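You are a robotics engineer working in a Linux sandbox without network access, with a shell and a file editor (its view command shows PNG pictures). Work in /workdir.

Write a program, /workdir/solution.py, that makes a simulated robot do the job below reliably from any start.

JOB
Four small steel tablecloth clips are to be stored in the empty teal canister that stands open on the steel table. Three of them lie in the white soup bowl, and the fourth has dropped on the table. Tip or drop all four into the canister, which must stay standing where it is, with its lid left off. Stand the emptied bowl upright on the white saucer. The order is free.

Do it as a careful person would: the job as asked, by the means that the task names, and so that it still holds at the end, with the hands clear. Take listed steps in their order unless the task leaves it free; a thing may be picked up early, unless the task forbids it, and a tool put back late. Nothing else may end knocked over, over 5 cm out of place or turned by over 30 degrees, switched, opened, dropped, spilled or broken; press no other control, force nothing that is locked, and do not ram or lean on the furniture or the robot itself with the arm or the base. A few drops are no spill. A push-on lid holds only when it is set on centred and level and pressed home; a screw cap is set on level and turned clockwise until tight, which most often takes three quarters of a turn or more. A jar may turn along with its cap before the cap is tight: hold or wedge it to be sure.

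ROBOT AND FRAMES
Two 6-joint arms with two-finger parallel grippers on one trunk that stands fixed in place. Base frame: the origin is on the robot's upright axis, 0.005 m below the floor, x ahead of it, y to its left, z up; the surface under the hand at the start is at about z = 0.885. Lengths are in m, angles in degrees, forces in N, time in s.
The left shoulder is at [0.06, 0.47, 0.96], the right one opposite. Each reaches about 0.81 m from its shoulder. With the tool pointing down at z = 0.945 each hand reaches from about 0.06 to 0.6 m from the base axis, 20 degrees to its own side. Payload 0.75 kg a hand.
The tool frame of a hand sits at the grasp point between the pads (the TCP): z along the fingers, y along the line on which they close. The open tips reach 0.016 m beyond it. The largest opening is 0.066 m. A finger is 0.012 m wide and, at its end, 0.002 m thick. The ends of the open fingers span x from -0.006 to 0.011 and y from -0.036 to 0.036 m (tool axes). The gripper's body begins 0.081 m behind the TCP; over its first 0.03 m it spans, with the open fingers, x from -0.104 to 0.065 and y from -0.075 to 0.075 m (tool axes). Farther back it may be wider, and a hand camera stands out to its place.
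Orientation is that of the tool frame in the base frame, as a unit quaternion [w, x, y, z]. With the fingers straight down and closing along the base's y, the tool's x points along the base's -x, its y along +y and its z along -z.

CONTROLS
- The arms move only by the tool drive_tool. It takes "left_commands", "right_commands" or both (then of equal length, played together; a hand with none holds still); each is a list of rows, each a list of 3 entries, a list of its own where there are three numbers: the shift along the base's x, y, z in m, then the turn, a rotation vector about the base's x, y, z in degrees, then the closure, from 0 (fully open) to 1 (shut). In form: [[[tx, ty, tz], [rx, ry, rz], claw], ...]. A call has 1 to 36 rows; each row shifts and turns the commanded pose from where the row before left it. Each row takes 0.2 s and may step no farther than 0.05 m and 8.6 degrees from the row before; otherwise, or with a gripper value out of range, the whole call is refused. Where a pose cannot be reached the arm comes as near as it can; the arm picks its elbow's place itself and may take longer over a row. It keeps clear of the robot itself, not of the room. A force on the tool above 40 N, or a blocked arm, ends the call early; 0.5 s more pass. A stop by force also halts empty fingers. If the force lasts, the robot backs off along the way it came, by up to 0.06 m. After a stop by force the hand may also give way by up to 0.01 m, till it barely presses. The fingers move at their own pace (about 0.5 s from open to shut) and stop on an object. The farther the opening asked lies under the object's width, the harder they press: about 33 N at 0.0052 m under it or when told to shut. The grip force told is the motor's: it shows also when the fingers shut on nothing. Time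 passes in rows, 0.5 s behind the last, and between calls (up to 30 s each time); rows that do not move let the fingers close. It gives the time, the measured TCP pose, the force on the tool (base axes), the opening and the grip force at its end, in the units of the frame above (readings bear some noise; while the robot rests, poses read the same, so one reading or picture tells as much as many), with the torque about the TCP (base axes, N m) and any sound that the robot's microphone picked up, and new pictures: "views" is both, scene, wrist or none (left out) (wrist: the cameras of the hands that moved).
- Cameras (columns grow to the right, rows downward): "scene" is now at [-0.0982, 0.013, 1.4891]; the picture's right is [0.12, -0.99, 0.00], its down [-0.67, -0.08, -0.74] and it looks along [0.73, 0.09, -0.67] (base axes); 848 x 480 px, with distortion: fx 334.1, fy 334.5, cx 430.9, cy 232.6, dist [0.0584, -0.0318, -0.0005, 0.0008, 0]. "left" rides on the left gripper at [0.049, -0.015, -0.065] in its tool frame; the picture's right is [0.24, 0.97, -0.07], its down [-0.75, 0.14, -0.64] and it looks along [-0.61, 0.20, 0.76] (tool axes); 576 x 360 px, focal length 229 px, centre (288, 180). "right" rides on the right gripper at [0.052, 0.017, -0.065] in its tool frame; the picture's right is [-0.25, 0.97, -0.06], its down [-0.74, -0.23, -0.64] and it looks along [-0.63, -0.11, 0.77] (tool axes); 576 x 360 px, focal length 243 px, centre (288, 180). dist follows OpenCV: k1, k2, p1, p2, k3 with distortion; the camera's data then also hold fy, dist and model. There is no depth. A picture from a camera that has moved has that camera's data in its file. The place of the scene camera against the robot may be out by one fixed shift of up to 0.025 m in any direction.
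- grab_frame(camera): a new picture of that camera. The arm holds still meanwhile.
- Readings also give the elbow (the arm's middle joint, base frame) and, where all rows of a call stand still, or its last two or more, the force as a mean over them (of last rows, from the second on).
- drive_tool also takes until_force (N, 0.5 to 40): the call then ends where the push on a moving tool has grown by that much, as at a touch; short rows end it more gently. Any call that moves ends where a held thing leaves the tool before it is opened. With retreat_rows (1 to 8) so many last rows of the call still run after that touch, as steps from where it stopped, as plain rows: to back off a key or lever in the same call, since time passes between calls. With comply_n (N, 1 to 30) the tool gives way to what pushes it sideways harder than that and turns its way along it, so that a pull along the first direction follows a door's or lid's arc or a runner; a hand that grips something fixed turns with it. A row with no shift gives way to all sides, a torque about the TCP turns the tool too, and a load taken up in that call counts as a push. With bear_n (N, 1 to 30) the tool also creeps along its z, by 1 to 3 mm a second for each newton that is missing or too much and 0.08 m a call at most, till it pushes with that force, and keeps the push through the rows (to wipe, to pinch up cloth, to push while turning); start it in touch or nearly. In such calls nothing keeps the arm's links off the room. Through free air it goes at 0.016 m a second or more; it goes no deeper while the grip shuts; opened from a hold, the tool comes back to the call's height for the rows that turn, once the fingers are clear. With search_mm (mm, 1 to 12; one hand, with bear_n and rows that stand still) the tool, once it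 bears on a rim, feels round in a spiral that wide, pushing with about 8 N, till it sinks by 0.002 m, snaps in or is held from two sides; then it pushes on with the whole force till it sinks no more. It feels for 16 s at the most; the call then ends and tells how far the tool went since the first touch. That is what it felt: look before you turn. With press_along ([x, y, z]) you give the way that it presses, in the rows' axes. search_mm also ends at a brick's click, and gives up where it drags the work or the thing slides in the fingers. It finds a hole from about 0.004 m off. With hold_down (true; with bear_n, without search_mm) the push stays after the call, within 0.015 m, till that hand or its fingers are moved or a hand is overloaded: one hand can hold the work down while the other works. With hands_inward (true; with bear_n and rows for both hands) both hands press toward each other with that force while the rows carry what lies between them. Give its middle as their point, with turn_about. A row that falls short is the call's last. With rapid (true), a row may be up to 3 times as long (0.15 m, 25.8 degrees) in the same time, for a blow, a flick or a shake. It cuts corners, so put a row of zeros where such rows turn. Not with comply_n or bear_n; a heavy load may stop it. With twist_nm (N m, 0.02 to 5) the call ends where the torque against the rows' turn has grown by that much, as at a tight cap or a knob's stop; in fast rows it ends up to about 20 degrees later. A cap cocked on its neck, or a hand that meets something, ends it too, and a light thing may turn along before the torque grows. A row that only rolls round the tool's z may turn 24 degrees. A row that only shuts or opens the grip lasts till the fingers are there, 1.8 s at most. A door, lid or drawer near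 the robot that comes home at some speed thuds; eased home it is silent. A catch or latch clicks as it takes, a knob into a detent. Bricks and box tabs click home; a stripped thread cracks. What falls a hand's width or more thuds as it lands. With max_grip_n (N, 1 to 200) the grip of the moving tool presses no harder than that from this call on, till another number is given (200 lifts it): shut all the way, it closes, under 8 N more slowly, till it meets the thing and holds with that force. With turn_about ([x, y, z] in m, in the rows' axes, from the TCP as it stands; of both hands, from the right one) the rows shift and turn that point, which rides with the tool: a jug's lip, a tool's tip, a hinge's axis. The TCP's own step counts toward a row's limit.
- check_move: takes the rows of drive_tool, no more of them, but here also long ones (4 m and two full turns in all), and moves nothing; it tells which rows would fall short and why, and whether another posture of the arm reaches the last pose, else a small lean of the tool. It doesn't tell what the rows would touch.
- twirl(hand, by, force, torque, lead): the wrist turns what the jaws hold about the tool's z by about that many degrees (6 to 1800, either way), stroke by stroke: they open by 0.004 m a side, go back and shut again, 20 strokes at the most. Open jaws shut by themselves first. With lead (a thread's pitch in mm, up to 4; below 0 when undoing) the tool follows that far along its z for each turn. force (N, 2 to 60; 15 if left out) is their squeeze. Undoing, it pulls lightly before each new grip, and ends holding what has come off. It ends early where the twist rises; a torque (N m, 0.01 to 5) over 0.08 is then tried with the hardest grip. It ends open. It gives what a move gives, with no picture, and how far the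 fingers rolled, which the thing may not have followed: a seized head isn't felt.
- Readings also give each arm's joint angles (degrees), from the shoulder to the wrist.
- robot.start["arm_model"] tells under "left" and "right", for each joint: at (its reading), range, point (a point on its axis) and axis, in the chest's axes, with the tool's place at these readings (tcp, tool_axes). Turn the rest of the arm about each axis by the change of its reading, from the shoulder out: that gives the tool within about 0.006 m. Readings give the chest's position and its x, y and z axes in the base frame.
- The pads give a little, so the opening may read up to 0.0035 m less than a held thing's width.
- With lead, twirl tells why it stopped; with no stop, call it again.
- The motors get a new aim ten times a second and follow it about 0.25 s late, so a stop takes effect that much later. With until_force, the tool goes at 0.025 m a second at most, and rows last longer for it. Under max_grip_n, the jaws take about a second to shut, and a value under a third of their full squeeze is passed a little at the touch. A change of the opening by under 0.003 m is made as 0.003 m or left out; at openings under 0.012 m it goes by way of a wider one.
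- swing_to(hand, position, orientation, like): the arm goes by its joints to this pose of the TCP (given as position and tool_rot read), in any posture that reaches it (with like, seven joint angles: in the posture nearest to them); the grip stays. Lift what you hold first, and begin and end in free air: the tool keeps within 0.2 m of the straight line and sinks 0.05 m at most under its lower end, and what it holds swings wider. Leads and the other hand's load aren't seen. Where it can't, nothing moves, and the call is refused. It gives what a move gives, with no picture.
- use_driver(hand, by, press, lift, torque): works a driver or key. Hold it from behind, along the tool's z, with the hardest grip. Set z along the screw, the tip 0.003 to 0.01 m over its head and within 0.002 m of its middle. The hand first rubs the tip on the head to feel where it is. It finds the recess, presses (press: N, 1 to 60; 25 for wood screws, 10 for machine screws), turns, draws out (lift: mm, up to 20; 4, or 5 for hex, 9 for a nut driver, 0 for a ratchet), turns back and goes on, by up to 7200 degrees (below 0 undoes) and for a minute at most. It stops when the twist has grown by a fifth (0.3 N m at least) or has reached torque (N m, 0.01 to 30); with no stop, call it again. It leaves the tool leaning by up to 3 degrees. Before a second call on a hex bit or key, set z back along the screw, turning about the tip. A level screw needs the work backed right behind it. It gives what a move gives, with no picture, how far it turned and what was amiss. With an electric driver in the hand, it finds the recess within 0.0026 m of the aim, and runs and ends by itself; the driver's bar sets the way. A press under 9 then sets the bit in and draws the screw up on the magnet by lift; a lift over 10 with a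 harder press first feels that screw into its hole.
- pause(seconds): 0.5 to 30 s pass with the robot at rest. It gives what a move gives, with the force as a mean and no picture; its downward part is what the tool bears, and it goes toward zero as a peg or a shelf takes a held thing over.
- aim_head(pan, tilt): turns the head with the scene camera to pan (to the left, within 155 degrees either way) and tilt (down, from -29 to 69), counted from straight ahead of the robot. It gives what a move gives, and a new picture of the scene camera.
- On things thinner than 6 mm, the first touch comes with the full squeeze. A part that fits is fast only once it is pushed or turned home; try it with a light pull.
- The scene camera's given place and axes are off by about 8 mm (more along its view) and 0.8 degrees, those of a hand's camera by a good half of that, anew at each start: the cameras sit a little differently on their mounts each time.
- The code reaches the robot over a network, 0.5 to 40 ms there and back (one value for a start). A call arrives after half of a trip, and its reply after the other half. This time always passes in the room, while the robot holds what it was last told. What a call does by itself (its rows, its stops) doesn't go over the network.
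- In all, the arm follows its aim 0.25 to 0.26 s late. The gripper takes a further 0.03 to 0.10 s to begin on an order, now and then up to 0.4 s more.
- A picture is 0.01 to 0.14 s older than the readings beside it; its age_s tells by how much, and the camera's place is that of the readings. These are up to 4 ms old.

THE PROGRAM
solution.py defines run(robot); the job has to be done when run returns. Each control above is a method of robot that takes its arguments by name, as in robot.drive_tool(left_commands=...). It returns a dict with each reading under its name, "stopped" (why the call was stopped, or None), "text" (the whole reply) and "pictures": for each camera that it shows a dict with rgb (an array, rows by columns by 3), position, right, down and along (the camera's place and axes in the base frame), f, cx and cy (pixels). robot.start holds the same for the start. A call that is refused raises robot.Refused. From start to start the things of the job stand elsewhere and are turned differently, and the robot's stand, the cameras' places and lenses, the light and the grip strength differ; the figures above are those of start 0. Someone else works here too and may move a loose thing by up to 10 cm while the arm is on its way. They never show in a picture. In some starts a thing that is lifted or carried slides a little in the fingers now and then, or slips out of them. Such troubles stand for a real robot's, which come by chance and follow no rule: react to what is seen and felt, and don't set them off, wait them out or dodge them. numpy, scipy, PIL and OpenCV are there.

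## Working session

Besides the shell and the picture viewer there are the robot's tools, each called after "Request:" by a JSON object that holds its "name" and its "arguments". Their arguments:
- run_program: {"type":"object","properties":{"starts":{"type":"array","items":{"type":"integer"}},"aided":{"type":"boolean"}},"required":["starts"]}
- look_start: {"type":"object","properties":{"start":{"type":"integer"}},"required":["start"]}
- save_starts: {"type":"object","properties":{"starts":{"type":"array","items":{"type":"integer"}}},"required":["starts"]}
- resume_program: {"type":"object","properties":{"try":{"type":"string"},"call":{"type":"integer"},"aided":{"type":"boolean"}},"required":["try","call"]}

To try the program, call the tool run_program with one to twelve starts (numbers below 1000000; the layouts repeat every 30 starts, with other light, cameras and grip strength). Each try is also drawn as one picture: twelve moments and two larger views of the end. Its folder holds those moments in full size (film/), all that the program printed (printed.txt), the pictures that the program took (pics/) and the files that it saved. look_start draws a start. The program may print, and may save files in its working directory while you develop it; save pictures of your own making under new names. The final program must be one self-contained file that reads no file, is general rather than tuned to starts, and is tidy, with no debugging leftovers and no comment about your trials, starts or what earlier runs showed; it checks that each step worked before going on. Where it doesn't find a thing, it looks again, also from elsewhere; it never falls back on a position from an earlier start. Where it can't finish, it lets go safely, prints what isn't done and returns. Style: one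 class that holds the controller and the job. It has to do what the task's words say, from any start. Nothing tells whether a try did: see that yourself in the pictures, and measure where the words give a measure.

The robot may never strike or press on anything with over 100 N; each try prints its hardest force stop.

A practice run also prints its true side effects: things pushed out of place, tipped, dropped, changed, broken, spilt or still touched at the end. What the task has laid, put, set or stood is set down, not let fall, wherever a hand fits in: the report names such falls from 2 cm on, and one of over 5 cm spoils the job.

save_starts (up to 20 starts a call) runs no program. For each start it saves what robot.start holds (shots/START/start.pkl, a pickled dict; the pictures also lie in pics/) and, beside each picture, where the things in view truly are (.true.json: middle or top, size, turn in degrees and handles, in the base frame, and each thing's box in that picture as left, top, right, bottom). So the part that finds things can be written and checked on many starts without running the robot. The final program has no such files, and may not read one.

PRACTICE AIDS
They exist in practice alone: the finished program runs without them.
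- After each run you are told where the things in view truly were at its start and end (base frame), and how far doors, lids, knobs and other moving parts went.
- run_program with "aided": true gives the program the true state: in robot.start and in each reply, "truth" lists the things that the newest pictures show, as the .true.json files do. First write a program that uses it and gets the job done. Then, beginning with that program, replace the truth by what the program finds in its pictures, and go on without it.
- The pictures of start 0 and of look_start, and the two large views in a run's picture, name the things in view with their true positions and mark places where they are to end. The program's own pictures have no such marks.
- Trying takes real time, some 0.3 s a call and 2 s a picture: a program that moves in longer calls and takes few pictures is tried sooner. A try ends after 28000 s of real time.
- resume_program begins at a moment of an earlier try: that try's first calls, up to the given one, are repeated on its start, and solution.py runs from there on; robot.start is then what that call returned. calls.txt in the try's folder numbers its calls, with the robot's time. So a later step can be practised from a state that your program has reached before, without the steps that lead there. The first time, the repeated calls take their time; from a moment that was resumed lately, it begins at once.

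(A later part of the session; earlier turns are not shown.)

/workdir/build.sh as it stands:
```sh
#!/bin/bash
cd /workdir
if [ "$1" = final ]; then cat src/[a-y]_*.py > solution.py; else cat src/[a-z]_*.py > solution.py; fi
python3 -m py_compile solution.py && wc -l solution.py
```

```bash
cd /workdir && ./build.sh && wc -l src/*.py && cat src/a_head.py src/b_motion.py
```

```text
1426 solution.py
  279 src/a_head.py
  171 src/b_motion.py
  254 src/c_vision.py
  103 src/d_clips.py
  199 src/e_looking.py
  364 src/f_job.py
   56 src/z_dev.py
 1426 total
"""Store four tablecloth clips in the canister and stand the emptied bowl on the saucer.

The arms first view the canister, the bowl and the saucer from several postures. The
outlines in those pictures give the things' places, the table's height and the errors of
the joints and cameras. The bowl is then taken by its wall, tipped over the canister and
stood on the saucer; loose clips are pinched by one strip and dropped in.

Lengths are in m and angles in degrees. Joints are counted as on the right arm.
"""
from types import SimpleNamespace

import cv2
import numpy as np
from scipy.spatial.distance import cdist
from scipy.spatial.transform import Rotation

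UP = np.array([0.0, 0.0, 1.0])

# The arms.
SHOULDER = {"left": np.array([0.06, 0.47, 0.96]), "right": np.array([0.06, -0.47, 0.96])}
OTHER = {"left": "right", "right": "left"}
SENSE = {"left": np.array([-1, 1, 1, -1, 1, -1]), "right": np.ones(6)}
UPPER_ARM, FOREARM, HAND = np.array([0.05955, 0.0, 0.3]), 0.3, 0.1997
JOINT_LOW = np.array([-175, -104, 2, -175, -105, -175.0])
JOINT_HIGH = np.array([175, 70, 178, 175, 126, 175.0])
REST = np.array([0, -17, 80, 0, 112, 0.0])
OPEN = 0.066
FINGERTIP, HAND_WEIGHT = np.array([0.004, 0, 0.015]), np.array([0, 0, -0.11])
# A joint sags by some degrees per metre of a weight's lever, and trails its command by
# friction, which grows with a share of that sag.
ARM_SAG = np.array([0, 2.8, 1.2, 3.7, 1.8, 0])
LOAD_SAG = np.array([0, 1.0, 0.6, 3.5, 2.7, 12.0])
FRICTION_LAG = np.array([0.16, 0.15, 0.35, 0.13, 0.22, 0.2])
FRICTION_SHARE = np.array([0, 0.72, 0.25, 0.25, 0, 0])
# With the bowl's weight this far out, in degrees of the shoulder's sag, the arm may not rise.
SAG_LIMIT = 2.38
REACH = 0.72
# The hand as balls (x, y, z, radius in tool axes); a finger's y counts from its pad.
FINGER_BALLS = np.array([[0.004, 0.003, 0.008, 0.007], [0.005, 0.005, -0.012, 0.013],
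                         [0.007, 0.009, -0.038, 0.020], [0.007, 0.012, -0.062, 0.022]])
BODY_BALLS = np.array([[0, 0.056, -0.086, 0.027], [0, -0.056, -0.086, 0.027],
                       [0, 0.02, -0.09, 0.036], [0, -0.02, -0.09, 0.036],
                       [0, 0, -0.125, 0.036], [-0.01, 0, -0.16, 0.04],
                       [-0.082, 0, -0.105, 0.034], [-0.045, 0, -0.12, 0.025]])

# The room: height of low things on the table, corner (x, z) of the wall shelf, the robot's mast.
CLUTTER, SHELF = 0.028, (0.58, 1.38)
TRUNK, TRUNK_RADIUS = np.array([-0.15, 0, 0]), 0.14

# The round things: profile (radius, height), and the arcs of their outlines as (radius,
# height, picture feature, its sign inward, part: near arc, far arc or upright sides).
PROFILE = {"canister": np.array([[0.053, 0], [0.053, 0.135]]),
           "bowl": np.array([[0.038, 0], [0.052, 0.013], [0.062, 0.057]]),
           "saucer": np.array([[0.045, 0], [0.072, 0.016]])}
OUTLINE = {"canister": [(0.0514, 0.1336, "dark", 1, "far"), (0.0509, 0.1337, "teal", -1, "near"),
                        (0.0521, 0.0013, "teal", 1, "near"), (0.0523, 0.135, "teal", 1, "sides")],
           "bowl": [(0.0618, 0.0553, "white", 1, "far"), (0.0617, 0.054, "white", 1, "near"),
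                    (0.0516, 0.0128, "white", 1, "near")],
           "saucer": [(0.0715, 0.0149, "white", 1, "far"), (0.0717, 0.0138, "white", 1, "near")]}
RADIUS = {name: profile[-1, 0] for name, profile in PROFILE.items()}
HEIGHT = {name: profile[-1, 1] for name, profile in PROFILE.items()}
SAUCER_WELL = 0.009
BOWL_FLARE = 12.0
NOMINAL_TABLE = 0.885

# Holding and tipping the bowl. Its lip stays short of the canister's middle, and at each angle
# so high over the rim that the bowl's belly clears it.
GRIP_POINT, GRIP_FLARE, WALL_OPENING = np.array([0.056, 0, 0.044]), 17.0, 0.03
LEAST_GAP = {"bowl": 0.001, "clip": 0.00025}
POUR_END = 135
LIP_BACK = ([70, 100, 115, 135], [0.035, 0.039, 0.039, 0.03])
LIP_RISE = ([0, 15, 30, 45, 60, 75, 90, 115, 135], [0.074, 0.062, 0.044, 0.028, 0.017, 0.01, 0.007, 0.007, 0.016])

# A clip is a band bent to an open triangle; its corners count from the inscribed circle's middle.
CLIP_CORNERS = np.array([[0.0355, -0.0138, 0], [-0.0138, -0.0138, 0], [-0.0138, 0.0251, 0], [0.0313, -0.0034, 0]])
CLIP_OUTWARD = np.array([270.0, 180.0, 57.7])
CLIP_INRADIUS, CLIP_WIDTH = 0.0138, 0.013
CLIP_PINCHES = np.array([[0.002, -0.0138, 0], [-0.0138, 0.001, 0], [0.0082, 0.0112, 0]])
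CLIP_OPENING = 0.022
# How well a clip's edges must show from afar and from close by; dark mm2 that mean one in the bowl.
CLIP_HINT, CLIP_SCORE, CLIP_AREA = 0.17, 0.3, 40
# The part of the table's plane that is searched for clips.
MAP_STEP = 0.0015
MAP_CELLS = np.dstack([*np.mgrid[:480, :920] * MAP_STEP, np.zeros((480, 920))]) + [0.15, -0.69, 0]


def turn(axis, degrees):
    """Rotation matrices about x, y or z (axis 0, 1, 2)."""
    angle = np.radians(np.asarray(degrees, float))
    i, j = (axis + 1) % 3, (axis + 2) % 3
    matrix = np.zeros(angle.shape + (3, 3))
    matrix[..., axis, axis] = 1
    matrix[..., i, i] = matrix[..., j, j] = np.cos(angle)
    matrix[..., j, i] = np.sin(angle)
    matrix[..., i, j] = -np.sin(angle)
    return matrix


def twist(vector):
    """Rotation matrices from rotation vectors."""
    vector = np.asarray(vector, float)
    matrix = Rotation.from_rotvec(vector.reshape(-1, 3), degrees=True).as_matrix()
    return matrix.reshape(vector.shape + (3,))


def twist_between(start, end):
    return Rotation.from_matrix(end @ np.swapaxes(start, -1, -2)).as_rotvec(degrees=True)


def apply(matrix, vector):
    return (matrix @ np.asarray(vector, float)[..., None])[..., 0]


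def heading(vector):
    return np.degrees(np.arctan2(vector[..., 1], vector[..., 0]))


def span(vector):
    """Length in the horizontal plane."""
    return np.hypot(vector[..., 0], vector[..., 1])


def ring(radius, height, count=24):
    return turn(2, np.arange(count) * 360 / count) @ [radius, 0, height]


def grid(*axes):
    """Every combination of the given values, one to a row."""
    return np.stack(np.meshgrid(*axes, indexing="ij"), -1).reshape(-1, len(axes)).astype(float)


def chain(hand, joints):
    """Elbow, wrist, TCP and tool axes at these joint angles."""
    q = np.moveaxis(np.asarray(joints, float), -1, 0)
    axes = turn(2, q[0]) @ turn(1, q[1])
    elbow = SHOULDER[hand] + axes @ UPPER_ARM
    axes = axes @ turn(1, q[2])
    wrist = elbow + FOREARM * axes[..., 2]
    axes = axes @ turn(2, q[3]) @ turn(1, q[4]) @ turn(2, q[5])
    return elbow, wrist, wrist + HAND * axes[..., 2], axes


def forward(hand, joints):
    return chain(hand, joints)[2:]


def inverse(hand, tcp, axes):
    """Joint angles with the elbow up; the arm is straight where the pose is too far."""
    wrist = tcp - HAND * axes[..., 2] - SHOULDER[hand]
    far, upper = np.linalg.norm(wrist, axis=-1), np.linalg.norm(UPPER_ARM)

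    def corner(side, opposite):
        cosine = (side ** 2 + far ** 2 - opposite ** 2) / (2 * side * far)
        return np.degrees(np.arccos(np.clip(cosine, -1, 1)))

    line = np.degrees(np.arctan2(span(wrist), wrist[..., 2]))
    shoulder = line - corner(upper, FOREARM) - np.degrees(np.arctan2(UPPER_ARM[0], UPPER_ARM[2]))
    forearm = line + corner(FOREARM, upper)
    rest = np.swapaxes(turn(2, heading(wrist)) @ turn(1, forearm), -1, -2) @ axes
    bend = np.degrees(np.arccos(np.clip(rest[..., 2, 2], -1, 1)))
    roll = np.degrees(np.arctan2(rest[..., 2, 1], -rest[..., 2, 0]))
    return np.stack([heading(wrist), shoulder, forearm - shoulder, heading(rest[..., 2]), bend, roll], -1)


def freedom(joints):
    """Degrees left to a joint's end, a straight elbow or a straight wrist."""
    ends = np.minimum(joints - JOINT_LOW, JOINT_HIGH - joints).min(-1) - 4
    return np.minimum(ends, np.minimum(joints[..., 2] - 29, joints[..., 4] - 20))


def sag(hand, joints, load=None):
    """How far the joints give under the hand's weight, and the bowl's at a point in tool axes."""
    tcp, axes = forward(hand, joints[..., None, :] + np.vstack([np.eye(6), np.zeros(6)]))
    total = 0
    for softness, point in [(ARM_SAG, HAND_WEIGHT)] + [(LOAD_SAG, load)] * (load is not None):
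        height = (tcp + axes @ point)[..., 2]
        total = total + softness * np.degrees(height[..., 6:] - height[..., :6])
    return total


def upward(hand, point, inward):
    """A way up from a point that slants toward the shoulder, to stay within reach."""
    return UP - inward * turn(2, heading(point - SHOULDER[hand]))[:, 0]


def project(camera, points):
    """Pixels (column, row) of points in the base frame."""
    local = (points - camera.position) @ camera.axes
    depth = np.maximum(local[..., 2], 0.004)
    x, y = local[..., 0] / depth, local[..., 1] / depth
    lens = camera.lens
    if "dist" in lens:
        k1, k2, p1, p2, k3 = lens["dist"]
        r2 = np.minimum(x * x + y * y, 2.5)
        gain = 1 + r2 * (k1 + r2 * (k2 + r2 * k3))
        x, y = (x * gain + 2 * p1 * x * y + p2 * (r2 + 2 * x * x),
                y * gain + 2 * p2 * x * y + p1 * (r2 + 2 * y * y))
    return np.stack([lens["cx"] + lens["f"] * x, lens["cy"] + lens.get("fy", lens["f"]) * y], -1)


def sample(image, pixels):
    """Values of a float picture at a 2-D array of pixels; NaN outside it."""
    return cv2.remap(image, pixels.astype(np.float32), None, cv2.INTER_LINEAR,
                     borderMode=cv2.BORDER_CONSTANT, borderValue=np.nan)


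def solve(misfits, values, spread):
    """Least squares that discount misfits over 1; each value is expected within its spread."""
    for _ in range(12):
        now = misfits(values)
        slopes = np.array([misfits(values + step) - now for step in np.diag(1e-5 * spread)]) / 1e-5
        weighted = slopes / (1 + now ** 2)
        step = np.linalg.solve(weighted @ slopes.T + np.eye(len(values)), weighted @ now + values / spread)
        values = values - step * spread
        if np.abs(step @ slopes).max(initial=0) < 0.03:
            break
    return values


class ClipJob:
    """The controller and the job. A step that did not work raises RuntimeError."""

    def __init__(self, robot):
        self.robot = robot
        self.reading = robot.start
        # Per arm: joint offsets, then shift and turn of its camera; for the head: shift and turn.
        self.errors = {"left": np.zeros(12), "right": np.zeros(12), "scene": np.zeros(6)}
        self.hands = []
        self.table = NOMINAL_TABLE
        self.places = {}
        self.held = None
        self.opening = {hand: OPEN for hand in SHOULDER}
        self.trend = {hand: np.zeros(6) for hand in SHOULDER}
        self.leads = {hand: np.zeros(6) for hand in SHOULDER}
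        self.thuds = 0
        self.bowl_full = None
        self.overview = None
        self.pours = self.dropped = self.handovers = 0
        self.no_clips = []
        self.rng = np.random.default_rng(0)
        self.mounts = {}
        for hand in SHOULDER:
            camera = self.camera(self.view(hand, robot.start))
            tcp, axes = forward(hand, self.joints(hand))
            self.mounts[hand] = SimpleNamespace(position=(camera.position - tcp) @ axes,
                                                axes=axes.T @ camera.axes, lens=camera.lens)

    # ---------------------------------------------------------------- the arms

    @staticmethod
    def read_joints(hand, reading):
        return np.delete(reading[hand + "_joint angles"], 2) * SENSE[hand]

    def joints(self, hand):
        """Where the joints truly are."""
        return self.read_joints(hand, self.reading) + self.errors[hand][:6]

    def tool(self, hand):
        return forward(hand, self.joints(hand))

    def holds(self, name):
        return self.held is not None and self.held.name == name

    def gap(self, hand):
        return self.reading[hand + "_finger_gap"]

    def balls(self, hand, joints, gap):
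        """Middles and radii of balls that fill the arm: fingers, camera, the rest."""
        elbow, wrist, tcp, axes = chain(hand, joints)
        finger = FINGER_BALLS + [0, gap / 2, 0, 0]
        lens = np.append(self.mounts[hand].position + self.errors[hand][6:9], 0.013)
        local = np.vstack([finger, finger * [1, -1, 1, 1], lens, BODY_BALLS])
        middles = [tcp[..., None, :] + local[:, :3] @ np.swapaxes(axes, -1, -2)]
        for end, other in ((wrist, elbow), (elbow, SHOULDER[hand])):
            shares = np.arange(8)[:, None] / 8
            middles.append(end[..., None, :] + shares * (other - end)[..., None, :])
        radii = np.r_[local[:, 3], [0.046] * 3, [0.03] * 5, [0.045] * 8]
        return np.concatenate(middles, -2), radii

    def clearance(self, hand, joints, gap, cargo=None, reaching=False):
        """Least distance of an arm and its cargo (points in tool axes) from everything else.
        While it is reaching, fingers and cargo may come down to the table and the bowl."""
        middles, radii = self.balls(hand, joints, gap)
        middles, radii = middles[..., :-4, :], radii[:-4]
        tips = np.arange(len(radii)) < 2 * len(FINGER_BALLS)
        if cargo is not None:
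            tcp, axes = forward(hand, joints)
            middles = np.concatenate([middles, tcp[..., None, :] + cargo @ np.swapaxes(axes, -1, -2)], -2)
            radii, tips = np.r_[radii, np.zeros(len(cargo))], np.r_[tips, np.ones(len(cargo), bool)]
        x, z = middles[..., 0], middles[..., 2]
        exempt = np.where(tips & reaching, np.inf, 0)
        room = np.minimum(z - self.table - CLUTTER + exempt, np.maximum(SHELF[0] - x, SHELF[1] - z))
        room = np.minimum(room, span(middles - TRUNK) - TRUNK_RADIUS)
        for name, foot in self.places.items():
            if name == "canister" or (name == "bowl" and not self.holds("bowl") and not (reaching and cargo is not None)):
                beside, above = span(middles - foot) - RADIUS[name], z - foot[2] - HEIGHT[name]
                distance = np.where((beside > 0) & (above > 0), np.hypot(beside, above), np.maximum(beside, above))
                room = np.minimum(room, distance + (exempt if name == "bowl" else 0))
        others, other_radii = self.balls(OTHER[hand], self.joints(OTHER[hand]), OPEN)
        between = (cdist(middles.reshape(-1, 3), others[::2]) - other_radii[::2] - 0.02).min(-1, initial=1)
        return (np.minimum(room, between.reshape(room.shape)) - radii).min(-1)

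    def ease(self, hand, paths, gap, cargo=None):
        """Rate paths of joint angles from 1 (room to spare) down to below 0 (not possible)."""
        rating = np.minimum(1, freedom(paths).min(-1) / 22)
        rating[np.abs(np.diff(paths, axis=-2)).max((-1, -2), initial=0) > 45] = -1
        possible = rating > 0
        room = self.clearance(hand, paths[possible], gap, cargo, reaching=True).min(-1, initial=1)
        rating[possible] = np.minimum(rating[possible], room / 0.022)
        return rating

    @staticmethod
    def strength(held, paths, rating, allowance=0.0):
        """Lower the ratings of paths on which the shoulder can hardly raise the bowl."""
        possible = rating > 0
        if held.name == "bowl":
            spare = SAG_LIMIT + allowance - sag(held.hand, paths[possible], held.middle)[..., 1].max(-1)
            rating[possible] = np.minimum(rating[possible], spare / 0.22)
        return rating

    def lead(self, hand, joints):
        """By how much a command has to be ahead for the soft joints to come to these angles."""
        give = sag(hand, joints, self.held.middle if self.holds("bowl") and self.held.hand == hand else None)
        return self.trend[hand] * (FRICTION_LAG + FRICTION_SHARE * np.abs(give)) - give

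    def rows(self, hand, start, end):
        """Rows for drive_tool between two commands."""
        start, end = np.array([start, end]) - self.errors[hand][:6]
        tcp, axes = forward(hand, [start, end])
        count = 1 + int(max(np.linalg.norm(tcp[1] - tcp[0]) / 0.045, np.linalg.norm(twist_between(*axes)) / 8))
        tcp, axes = forward(hand, np.linspace(start, end, count + 1))
        closure = 1 - self.opening[hand] / OPEN
        return [[(tcp[k + 1] - tcp[k]).tolist(), twist_between(axes[k], axes[k + 1]).tolist(), closure]
                for k in range(count)]

    def drive(self, hand, path):
        """Pass through joint angles, one to a row; each call sets out from where the arm has
        truly got to."""
        path = list(path)
        while path:
            joints, rows = self.joints(hand), []
            while path and len(rows) < 28:
                before = joints + self.leads[hand]
                self.trend[hand] = np.clip(self.trend[hand] + (path[0] - joints) / 0.25, -1, 1)
                joints = path.pop(0)
                self.leads[hand] = self.lead(hand, joints)
                rows += self.rows(hand, before, joints + self.leads[hand])
            self.send(hand, rows)

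    def send(self, hand, rows):
        self.reading = self.robot.drive_tool(**{hand + "_commands": rows})
        self.thuds += self.reading["text"].count("thud")
        stopped, held = self.reading["stopped"], self.held
        if stopped:
            self.trend[hand], self.leads[hand] = np.array([0, 1, 1, 0, 0, 0.0]), np.zeros(6)
        if held and self.gap(held.hand) < LEAST_GAP[held.name]:
            self.forget_hold()
            raise RuntimeError(f"the {held.name} slipped out of the fingers")
        if stopped:
            raise RuntimeError(stopped)

    def forget_hold(self):
        """Note that the held thing is now on whatever lies below the hand."""
        if self.holds("bowl"):
            tcp, axes = self.tool(self.held.hand)
            self.note_place("bowl", tcp + axes @ self.held.foot)
            self.bowl_full = None
        self.held = None

    def grip(self, hand, opening):
        if abs(opening - self.opening[hand]) > 0.001:
            self.opening[hand] = opening
            self.send(hand, self.rows(hand, REST, REST) * 3)

    def settle(self, hand, goal, tolerance=0.003):
        """Take up what the soft joints have left of a move."""
        for _ in range(4):
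            if np.linalg.norm(forward(hand, goal)[0] - self.tool(hand)[0]) < tolerance:
                return
            self.drive(hand, [goal, goal])
        if np.linalg.norm(forward(hand, goal)[0] - self.tool(hand)[0]) > tolerance + 0.008:
            raise RuntimeError(f"the {hand} hand does not get to its place")

    def glide(self, hand, goal, step):
        """Move the tool straight to a posture nearby, by step metres a row."""
        (start, start_axes), (end, end_axes) = self.tool(hand), forward(hand, goal)
        shares = np.linspace(0, 1, 3 + int(np.linalg.norm(end - start) / step))[1:, None]
        axes = twist(shares * twist_between(start_axes, end_axes)) @ start_axes
        self.drive(hand, inverse(hand, start + shares * (end - start), axes))

    def route(self, hand, goal, pace):
        """A curve to a posture that keeps clear of everything and a held bowl upright."""
        start = self.joints(hand)
        if np.abs(goal - start).max() < 2:
            return []
        held = self.held if self.held and self.held.hand == hand else None
        bends = self.rng.normal(size=(160, 1, 6)) * np.linspace(0, 1, 160)[:, None, None] * [15, 22, 22, 15, 22, 15]

        def curves(bend, shares):
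            return start + np.outer(shares, goal - start) + (4 * shares * (1 - shares))[:, None] * bend

        share = np.linspace(0, 1, 25)
        paths = curves(bends, share)
        room = self.clearance(hand, paths, self.gap(hand), held and held.skin)
        wanted = np.minimum(0.045, np.minimum(room[0, 0] + 0.1 * share, room[0, -1] + 0.1 * share[::-1]))
        lack = (wanted - room).max(1)
        cost = lack + 1e-4 * np.linalg.norm(bends[:, 0], axis=1)
        cost[freedom(paths).min(1) < min(0, freedom(start), freedom(goal)) - 1] = np.inf
        if held and held.name == "bowl":
            upright = (forward(hand, paths)[1] @ held.axes)[..., 2, 2]
            cost += 0.1 * (upright[0, [0, -1]].min() - upright.min(1))
        best = cost.argmin()
        if lack[best] > 0.006 and room[best].min() < min(0.012, room[0, 0] - 0.006):
            raise RuntimeError(f"there is no clear way for the {hand} arm")
        tcp, axes = forward(hand, paths[best])
        rows = np.max([np.linalg.norm(np.diff(tcp, axis=0), axis=1) / 0.038,
                       np.linalg.norm(twist_between(axes[:-1], axes[1:]), axis=1) / 7.4,
                       np.abs(np.diff(paths[best], axis=0)).max(1) / 9], 0)
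        rows *= np.interp(paths[best, :-1, 2], [35, 55], [2, 1]) * (1.6 if held else 1)
        rows = np.r_[0, np.cumsum(rows / pace)]
        shares = np.interp(np.linspace(0, rows[-1], 3 + int(rows[-1])), rows, share)
        return curves(bends[best], np.r_[shares[1:], 1, 1])

    def travel(self, hand, goal):
        """Go to a posture. A stretched arm's own friction can stop it; it then goes more slowly."""
        held = self.held
        for pace in (1, 0.5, 0.3):
            try:
                return self.drive(hand, self.route(hand, goal, pace))
            except RuntimeError:
                if pace < 0.5 or self.held is not held or self.joints(hand)[2] > 55:
                    raise

    def lift(self, hand, height):
        """Raise the tool as far toward this height over the table as the arm allows."""
        tcp, axes = self.tool(hand)
        rises = np.arange(0.01, self.table + height - tcp[2], 0.01)
        options = []
        for inward in (0, 0.3, 0.6):
            path = inverse(hand, tcp + rises[:, None] * upward(hand, tcp, inward), axes)
            room = self.clearance(hand, np.vstack([self.joints(hand), path]), self.gap(hand), reaching=True)
            fine = (freedom(path) > -5) & (room[1:] > min(0.01, room[0] - 0.002))
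            options.append(path[np.cumprod(fine) > 0])
        self.drive(hand, max(options, key=len))

    def park(self):
        for hand in sorted(SHOULDER, key=lambda hand: span(self.tool(hand)[0] - SHOULDER[hand])):
            self.travel(hand, REST)
            self.grip(hand, OPEN)
```

```bash
cd /workdir && cat src/f_job.py
```

```text
    # ---------------------------------------------------------------- the bowl

    @staticmethod
    def bowl_in_hand(hand, foot, axes):
        """A hold on the bowl, given its foot and axes in the tool's frame."""
        skin = np.vstack([ring(radius, height, 10) for radius, height in PROFILE["bowl"]])
        return SimpleNamespace(name="bowl", hand=hand, foot=foot, axes=axes, skin=foot + skin @ axes.T,
                               middle=foot + 0.025 * axes[:, 2])

    def wall_hold(self, hand, lean):
        """The fingers astride the wall on the bowl's x axis, leaning along it with the camera below."""
        tool = turn(1, GRIP_FLARE) @ turn(2, 90 * np.sign(lean)) @ turn(1, 180 - abs(lean))
        return self.bowl_in_hand(hand, -GRIP_POINT @ tool, tool.T)

    @staticmethod
    def posture(held, feet, axes):
        """Joint angles that bring the held bowl to these poses."""
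        tool = axes @ held.axes.T
        return inverse(held.hand, feet - tool @ held.foot, tool)

    def plan_standing(self, held, foot, clips=(), tilts=(0,), allowance=0.0):
        """The best path that lowers a held thing to a place, and its rating. The fingers keep away
        from clips in the bowl; but clips that have jammed are to be tipped the other way."""
        yaw, tilt = grid(np.arange(0, 360, 7.5), tilts).T
        sideways = turn(2, heading(foot - SHOULDER[held.hand])) @ [0, -1, 0]
        axes = twist(np.outer(tilt, sideways)) @ turn(2, yaw)
        feet = foot + [0.075 * upward(held.hand, foot, 0.4), 0.025 * UP, 0 * UP]
        paths = self.posture(held, feet, axes[:, None])
        rating = self.strength(held, paths, self.ease(held.hand, paths, WALL_OPENING, held.middle[None]), allowance)
        rating /= (1 + tilt / 2) * (1 + np.abs(paths[:, 0] - self.joints(held.hand)).max(1) / 600)
        if len(clips) and self.pours:
            rating *= 0.6 + 0.4 * np.cos(np.radians(yaw - heading(clips.mean(0))))
        elif len(clips):
            rating /= 1 + np.exp(-(cdist(0.055 * axes[:, :2, 0], clips[:, :2]) / 0.022) ** 2).sum(1) / 120
        return paths[rating.argmax()], rating.max()

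    def pour_path(self, held, bearing, lip, angles, extra=0.0):
        """Joint angles that tip the bowl toward a bearing over its rim's point at the angle lip."""
        bearing, lip = np.asarray(bearing)[..., None], np.asarray(lip)[..., None]
        rise = HEIGHT["canister"] + extra + np.interp(angles, *LIP_RISE)
        back = np.interp(angles, *LIP_BACK)[:, None] * turn(2, bearing)[..., 0]
        spout = self.places["canister"] - back + np.outer(rise, UP)
        tipped = turn(2, bearing) @ turn(1, angles)
        return self.posture(held, spout - tipped @ [RADIUS["bowl"], 0, HEIGHT["bowl"]], tipped @ turn(2, -lip))

    def plan_pour(self, held, start):
        """The best bearing and lip for an arm that comes from a posture, and their rating."""
        bearing, lip = grid(np.arange(0, 360, 10), np.arange(135, 226, 15)).T
        paths = self.pour_path(held, bearing, lip, np.linspace(0, POUR_END, 10))
        rating = self.strength(held, paths, self.ease(held.hand, paths, 0.006, np.zeros((0, 3))))
        rating /= 1 + ((lip - 180) / 70) ** 2 + np.abs(paths[:, 0] - start).max(1) / 300
        return bearing[rating.argmax()], lip[rating.argmax()], rating.max()

    def plan_placing(self, held):
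        return self.plan_standing(held, self.places["saucer"] + SAUCER_WELL * UP, tilts=(0, 4, 8), allowance=0.25)

    def plan_bowl(self, clips):
        """Choose a hold that serves for taking, tipping and standing the bowl, or as far as it goes."""
        options = []
        for hand in self.hands:
            for lean in (-46, -38, -30, -20, 20, 30, 38, 46):
                held = self.wall_hold(hand, lean)
                taking, rating = self.plan_standing(held, self.places["bowl"], clips, tilts=(0, 6))
                if rating <= 0:
                    continue
                later = [self.plan_placing(held)]
                if len(clips):
                    bearing, lip, pour_rating = self.plan_pour(held, taking[0])
                    later.append((self.pour_path(held, bearing, lip, np.linspace(0, POUR_END, 10)), pour_rating))
                worth = 1
                for _, later_rating in later:
                    worth = max(worth * later_rating, self.least_rating())
                paths = [taking] + [path for path, later_rating in later if later_rating > 0]
                options.append((rating * worth * (1 - abs(lean) / 200), held, paths))
        if not options:
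            raise RuntimeError("no arm can take the bowl")
        return max(options, key=lambda option: option[0])[1:]

    def take_bowl(self, clips):
        held, paths = self.plan_bowl(clips)
        hand, grasp = held.hand, paths[0][-1]
        self.watch(hand, paths)
        tcp, axes = forward(hand, grasp)
        hover, near = inverse(hand, tcp - np.outer([0.075, 0.04], axes[:, 2]), axes)
        self.grip(hand, WALL_OPENING)
        self.travel(hand, hover)
        if self.follow(["bowl", "canister"], self.overlook(hand)) > 0.006:
            raise RuntimeError("something has been moved")
        self.glide(hand, near, 0.008)
        self.settle(hand, near)
        self.glide(hand, grasp, 0.006)
        self.settle(hand, grasp)
        self.grip(hand, 0)
        if not LEAST_GAP["bowl"] < self.gap(hand) < 0.012:
            raise RuntimeError("the fingers did not close on the bowl's wall")
        self.held = held
        self.glide(hand, paths[0][1], 0.005)
        self.glide(hand, paths[0][0], 0.01)

    def check_hold(self, views):
        """Measure how the bowl lies in the fingers. Gives how far that is from what was thought."""
        held = self.held
        tcp, tool = self.tool(held.hand)

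        def in_tool(values):
            turned = twist(values[..., 3:])
            return values[..., :3] + turned @ held.foot, turned @ held.axes

        def pose_of(values):
            foot, axes = in_tool(values)
            return tcp + foot @ tool.T, tool @ axes

        trials = grid([0], [0], [-0.006, 0, 0.006, 0.012], [-8, 0, 8], np.arange(-30, 31, 6), [-8, 0, 8])
        found = self.fit("bowl", views, pose_of, trials, np.array([0.005, 0.003, 0.006, 7, 14, 7]), 0.004)
        if found.support < 0.5:
            return 0
        self.held = self.bowl_in_hand(held.hand, (found.foot - tcp) @ tool, tool.T @ found.axes)
        return np.linalg.norm(self.held.skin - held.skin, axis=1).max()

    def pour(self):
        hand = self.held.hand
        for _ in range(3):
            bearing, lip, rating = self.plan_pour(self.held, self.joints(hand))
            if rating <= self.least_rating():
                return self.hand_over()
            self.travel(hand, self.pour_path(self.held, bearing, lip, [0], 0.015)[0])
            views = self.overlook(hand)
            if max(self.check_hold(views), self.follow(["canister"], views)) < 0.025:
                break
        stages = [0, 25, 50, 65, 80, 95, 115, POUR_END]
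        for start, end in zip(stages, stages[1:]):
            path = self.pour_path(self.held, bearing, lip, np.arange(start, end + 1, 2.5))
            self.settle(hand, path[0], 0.006)
            self.drive(hand, path)
            if end == 50 and self.follow(["canister"], self.overlook(hand)) > 0.015:
                raise RuntimeError("the canister has been moved")
        self.drive(hand, [path[-1]] * 4)
        self.drive(hand, self.pour_path(self.held, bearing, lip, np.arange(POUR_END, -1, -5), 0.02))
        self.bowl_full, self.pours, self.handovers = None, self.pours + 1, 0

    def stand_bowl(self):
        hand = self.held.hand
        for _ in range(3):
            path, rating = self.plan_placing(self.held)
            if rating <= self.least_rating():
                return self.hand_over()
            self.travel(hand, path[0])
            views = self.overlook(hand)
            if max(self.check_hold(views), self.follow(["saucer"], views)) < 0.015:
                break
        self.set_down(self.plan_placing(self.held)[0])
        self.handovers = 0

    def set_down(self, path):
        """Lower the held thing along a path till something bears it, let go and draw back."""
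        hand = self.held.hand
        self.travel(hand, path[0])
        self.glide(hand, path[1], 0.008)
        self.settle(hand, path[1], 0.006)
        self.glide(hand, path[2], 0.003)
        goal, axes = forward(hand, path[2])
        for _ in range(5):
            before = self.tool(hand)[0][2]
            self.glide(hand, inverse(hand, np.append(goal[:2], before - 0.007), axes), 0.003)
            if before - self.tool(hand)[0][2] < 0.003:
                break
        tcp, axes = self.tool(hand)
        if abs(tcp[2] - goal[2]) > 0.02:
            raise RuntimeError(f"the {self.held.name} does not come to rest at the right height")
        self.forget_hold()
        self.leads[hand] = self.lead(hand, self.joints(hand))
        for _ in range(2):
            self.grip(hand, self.gap(hand) + 0.011)
        self.glide(hand, inverse(hand, tcp - 0.075 * axes[:, 2], axes), 0.007)

    def least_rating(self):
        """Below this, a move is better left to a fresh hold; less so once that has been tried."""
        return 0.2 / 4 ** self.handovers

    def hand_over(self):
        """Set the held thing down where either hand can take it afresh."""
        self.handovers += 1
        if self.holds("bowl"):
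            places = self.free_places(0.062)[:90:3] + [self.places["bowl"]]
        else:
            places = self.free_places(0.05)[:90:3]
        for place in places:
            path, rating = self.plan_standing(self.held, place)
            if rating > 0.3:
                return self.set_down(path)
        raise RuntimeError(f"there is no free place for the {self.held.name}")

    # ---------------------------------------------------------------- loose clips

    def plan_drop(self, hand, middle):
        """The best path that brings a held clip's middle over the canister, and its rating."""
        mouth = self.places["canister"] + HEIGHT["canister"] * UP
        lean, roll = grid(np.arange(0, 71, 10), np.arange(-90, 91, 30)).T
        axes = turn(2, heading(mouth - SHOULDER[hand])) @ turn(1, 180 - lean) @ turn(2, roll)
        heights = np.c_[np.full(len(lean), 0.07), 0.005 + 0.03 * np.sin(np.radians(lean))]
        paths = inverse(hand, (mouth - axes @ middle)[:, None] + heights[..., None] * UP, axes[:, None])
        rating = self.ease(hand, paths, CLIP_OPENING) / (1 + (lean / 50) ** 2 * (1 + np.abs(roll) / 45) + np.abs(roll) / 900)
        return paths[rating.argmax()], rating.max()

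    def plan_pinch(self, clip, hands):
        """Hand, path and opening for taking a clip: a lying one by a strip, a standing one across."""
        if clip.face < 2:
            outward = turn(2, CLIP_OUTWARD)[..., 0]
            points = clip.foot + clip.size * CLIP_PINCHES @ clip.axes.T
            across, opening = heading(outward @ clip.axes.T), CLIP_OPENING
        else:
            points, across, opening = clip.foot[None], heading(clip.axes[:, 2])[None], CLIP_OPENING + CLIP_WIDTH
        strip, flip, lean, cant = grid(range(len(points)), [-90, 90], np.arange(-40, 41, 10), [-16, -8, 0, 8, 16]).T
        strip = strip.astype(int)
        axes = turn(2, across[strip] + flip) @ turn(0, cant) @ turn(1, 180 - lean)
        tips = points[strip] + np.outer(0.002 + 0.003 * np.abs(lean) / 40 + 0.003 * np.abs(cant) / 16, UP)
        tcps = (tips - axes @ FINGERTIP)[:, None] + np.outer([0.075, 0.022, 0], UP)
        tcps[:, 0] -= 0.022 * axes[..., 0]
        options = []
        for hand in hands:
            paths = inverse(hand, tcps, axes[:, None])
            rating = self.ease(hand, paths, opening) / (1 + (lean / 40) ** 2 + (cant / 12) ** 2
                                                        + np.abs(paths[:, 0] - self.joints(hand)).max(1) / 300)
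            dropping = max(self.plan_drop(hand, FINGERTIP)[1], self.least_rating())
            if rating.max() > 0:
                options.append((rating.max() * dropping, hand, paths[rating.argmax()], opening))
        if not options:
            raise RuntimeError("a clip lies where no hand can take it to the canister")
        return max(options, key=lambda option: option[0])[1:]

    def confirm_clip(self, hint):
        """The clip at a place as seen from close by, or None if there is none."""
        maps = [self.table_map(view) for view in self.close_ups(hint.middle, 0.05, 28, 2)]
        clip = self.fit_clip(maps, hint.foot)
        if clip.score > CLIP_SCORE:
            return clip
        self.no_clips.append(hint.foot)
        self.park()
        return None

    def take_clip(self, clip):
        hand, path, opening = self.plan_pinch(clip, self.hands)
        self.travel(OTHER[hand], REST)
        self.grip(hand, opening)
        views = [self.look_from(hand, path[0])] + self.look("scene")
        steps = np.arange(-0.002, 0.0021, 0.001)
        still = self.match_clip([self.table_map(view) for view in views], clip.foot + grid(steps, steps, [0]),
                                [clip.face], [clip.yaw], [clip.size])
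        if still.score < CLIP_HINT or self.follow(["canister"], views) > 0.01:
            raise RuntimeError("something has been moved")
        self.glide(hand, path[1], 0.008)
        self.settle(hand, path[1], 0.002)
        self.glide(hand, path[2], 0.004)
        self.settle(hand, path[2], 0.002)
        self.grip(hand, 0)
        if self.gap(hand) < LEAST_GAP["clip"]:
            raise RuntimeError("the fingers missed the clip")
        tcp, axes = self.tool(hand)
        skin = (clip.middle + clip.size * CLIP_CORNERS @ clip.axes.T - tcp) @ axes
        self.held = SimpleNamespace(name="clip", hand=hand, foot=(clip.foot - tcp) @ axes, axes=axes.T,
                                    skin=skin, middle=skin.mean(0))
        self.glide(hand, path[1], 0.005)
        self.lift(hand, HEIGHT["canister"] + 0.07)

    def drop_clip(self):
        hand = self.held.hand
        for _ in range(3):
            path, rating = self.plan_drop(hand, self.held.middle)
            if rating <= self.least_rating():
                return self.hand_over()
            self.travel(hand, path[0])
            if self.follow(["canister"], self.look("scene", hand)) < 0.004:
                break
        self.glide(hand, path[1], 0.01)
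        self.settle(hand, path[1], 0.004)
        self.held, thuds = None, self.thuds
        self.grip(hand, self.gap(hand) + CLIP_OPENING)
        if self.thuds == thuds:
            self.grip(hand, 0.01)
            self.grip(hand, 0.036)
        self.glide(hand, path[0], 0.01)
        self.dropped += 1

    # ---------------------------------------------------------------- the job

    def let_go(self):
        """Set down what is held, and bring the hands up from the table."""
        if self.held:
            self.hand_over()
        for hand in SHOULDER:
            if self.opening[hand] == 0:
                self.grip(hand, min(OPEN, self.gap(hand) + 0.02))
            self.lift(hand, 0.13)

    def next_step(self):
        """Do what is due. Tells whether nothing was left to do."""
        if not self.hands:
            self.get_bearings()
        elif self.holds("clip"):
            self.drop_clip()
        elif self.holds("bowl") and self.bowl_full:
            self.pour()
        elif self.holds("bowl"):
            self.stand_bowl()
        else:
            self.take_stock()
            return not (self.see_to_bowl() or self.see_to_table())
        return False

    def see_to_bowl(self):
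        """Take the bowl unless it stands empty on the saucer. Tells whether it was taken."""
        if self.bowl_full is False and self.on_saucer():
            return False
        clips = self.inspect_bowl()
        self.bowl_full = len(clips) > CLIP_AREA
        self.park()
        if self.bowl_full or not self.on_saucer():
            self.take_bowl(clips if self.bowl_full else ())
        return self.holds("bowl")

    def see_to_table(self):
        """Take a clip from the table. Tells whether there was one."""
        for hint in self.search_table():
            doubts = sum(span(hint.foot - place) < 0.025 for place in self.no_clips)
            clip = doubts < (1 if self.dropped else 2) and self.confirm_clip(hint)
            if clip:
                self.take_clip(clip)
                return True
        if not self.dropped:
            raise RuntimeError("the clip on the table is not to be seen")
        return False

    def run(self):
        failures = in_a_row = 0
        for _ in range(45):
            try:
                if in_a_row and (not self.held or in_a_row > 2):
                    self.let_go()
                if failures > 12:
                    break
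                if self.next_step():
                    print("All clips are in the canister, and the bowl stands on the saucer.")
                    return
                in_a_row = 0
            except (RuntimeError, ValueError, self.robot.Refused) as trouble:
                print("Trying again:", trouble)
                failures, in_a_row = failures + 1, in_a_row + 1
        self.give_up()

    def give_up(self):
        try:
            self.let_go()
            self.park()
        except (RuntimeError, ValueError, self.robot.Refused) as trouble:
            print("The hands are not clear:", trouble)
        if self.bowl_full is not False:
            print("Not done: the bowl has not been seen empty.")
        if not self.on_saucer():
            print("Not done: the bowl does not stand on the saucer.")
        print("Not done: a clip may still lie outside the canister.")


def run(robot):
    ClipJob(robot).run()
```

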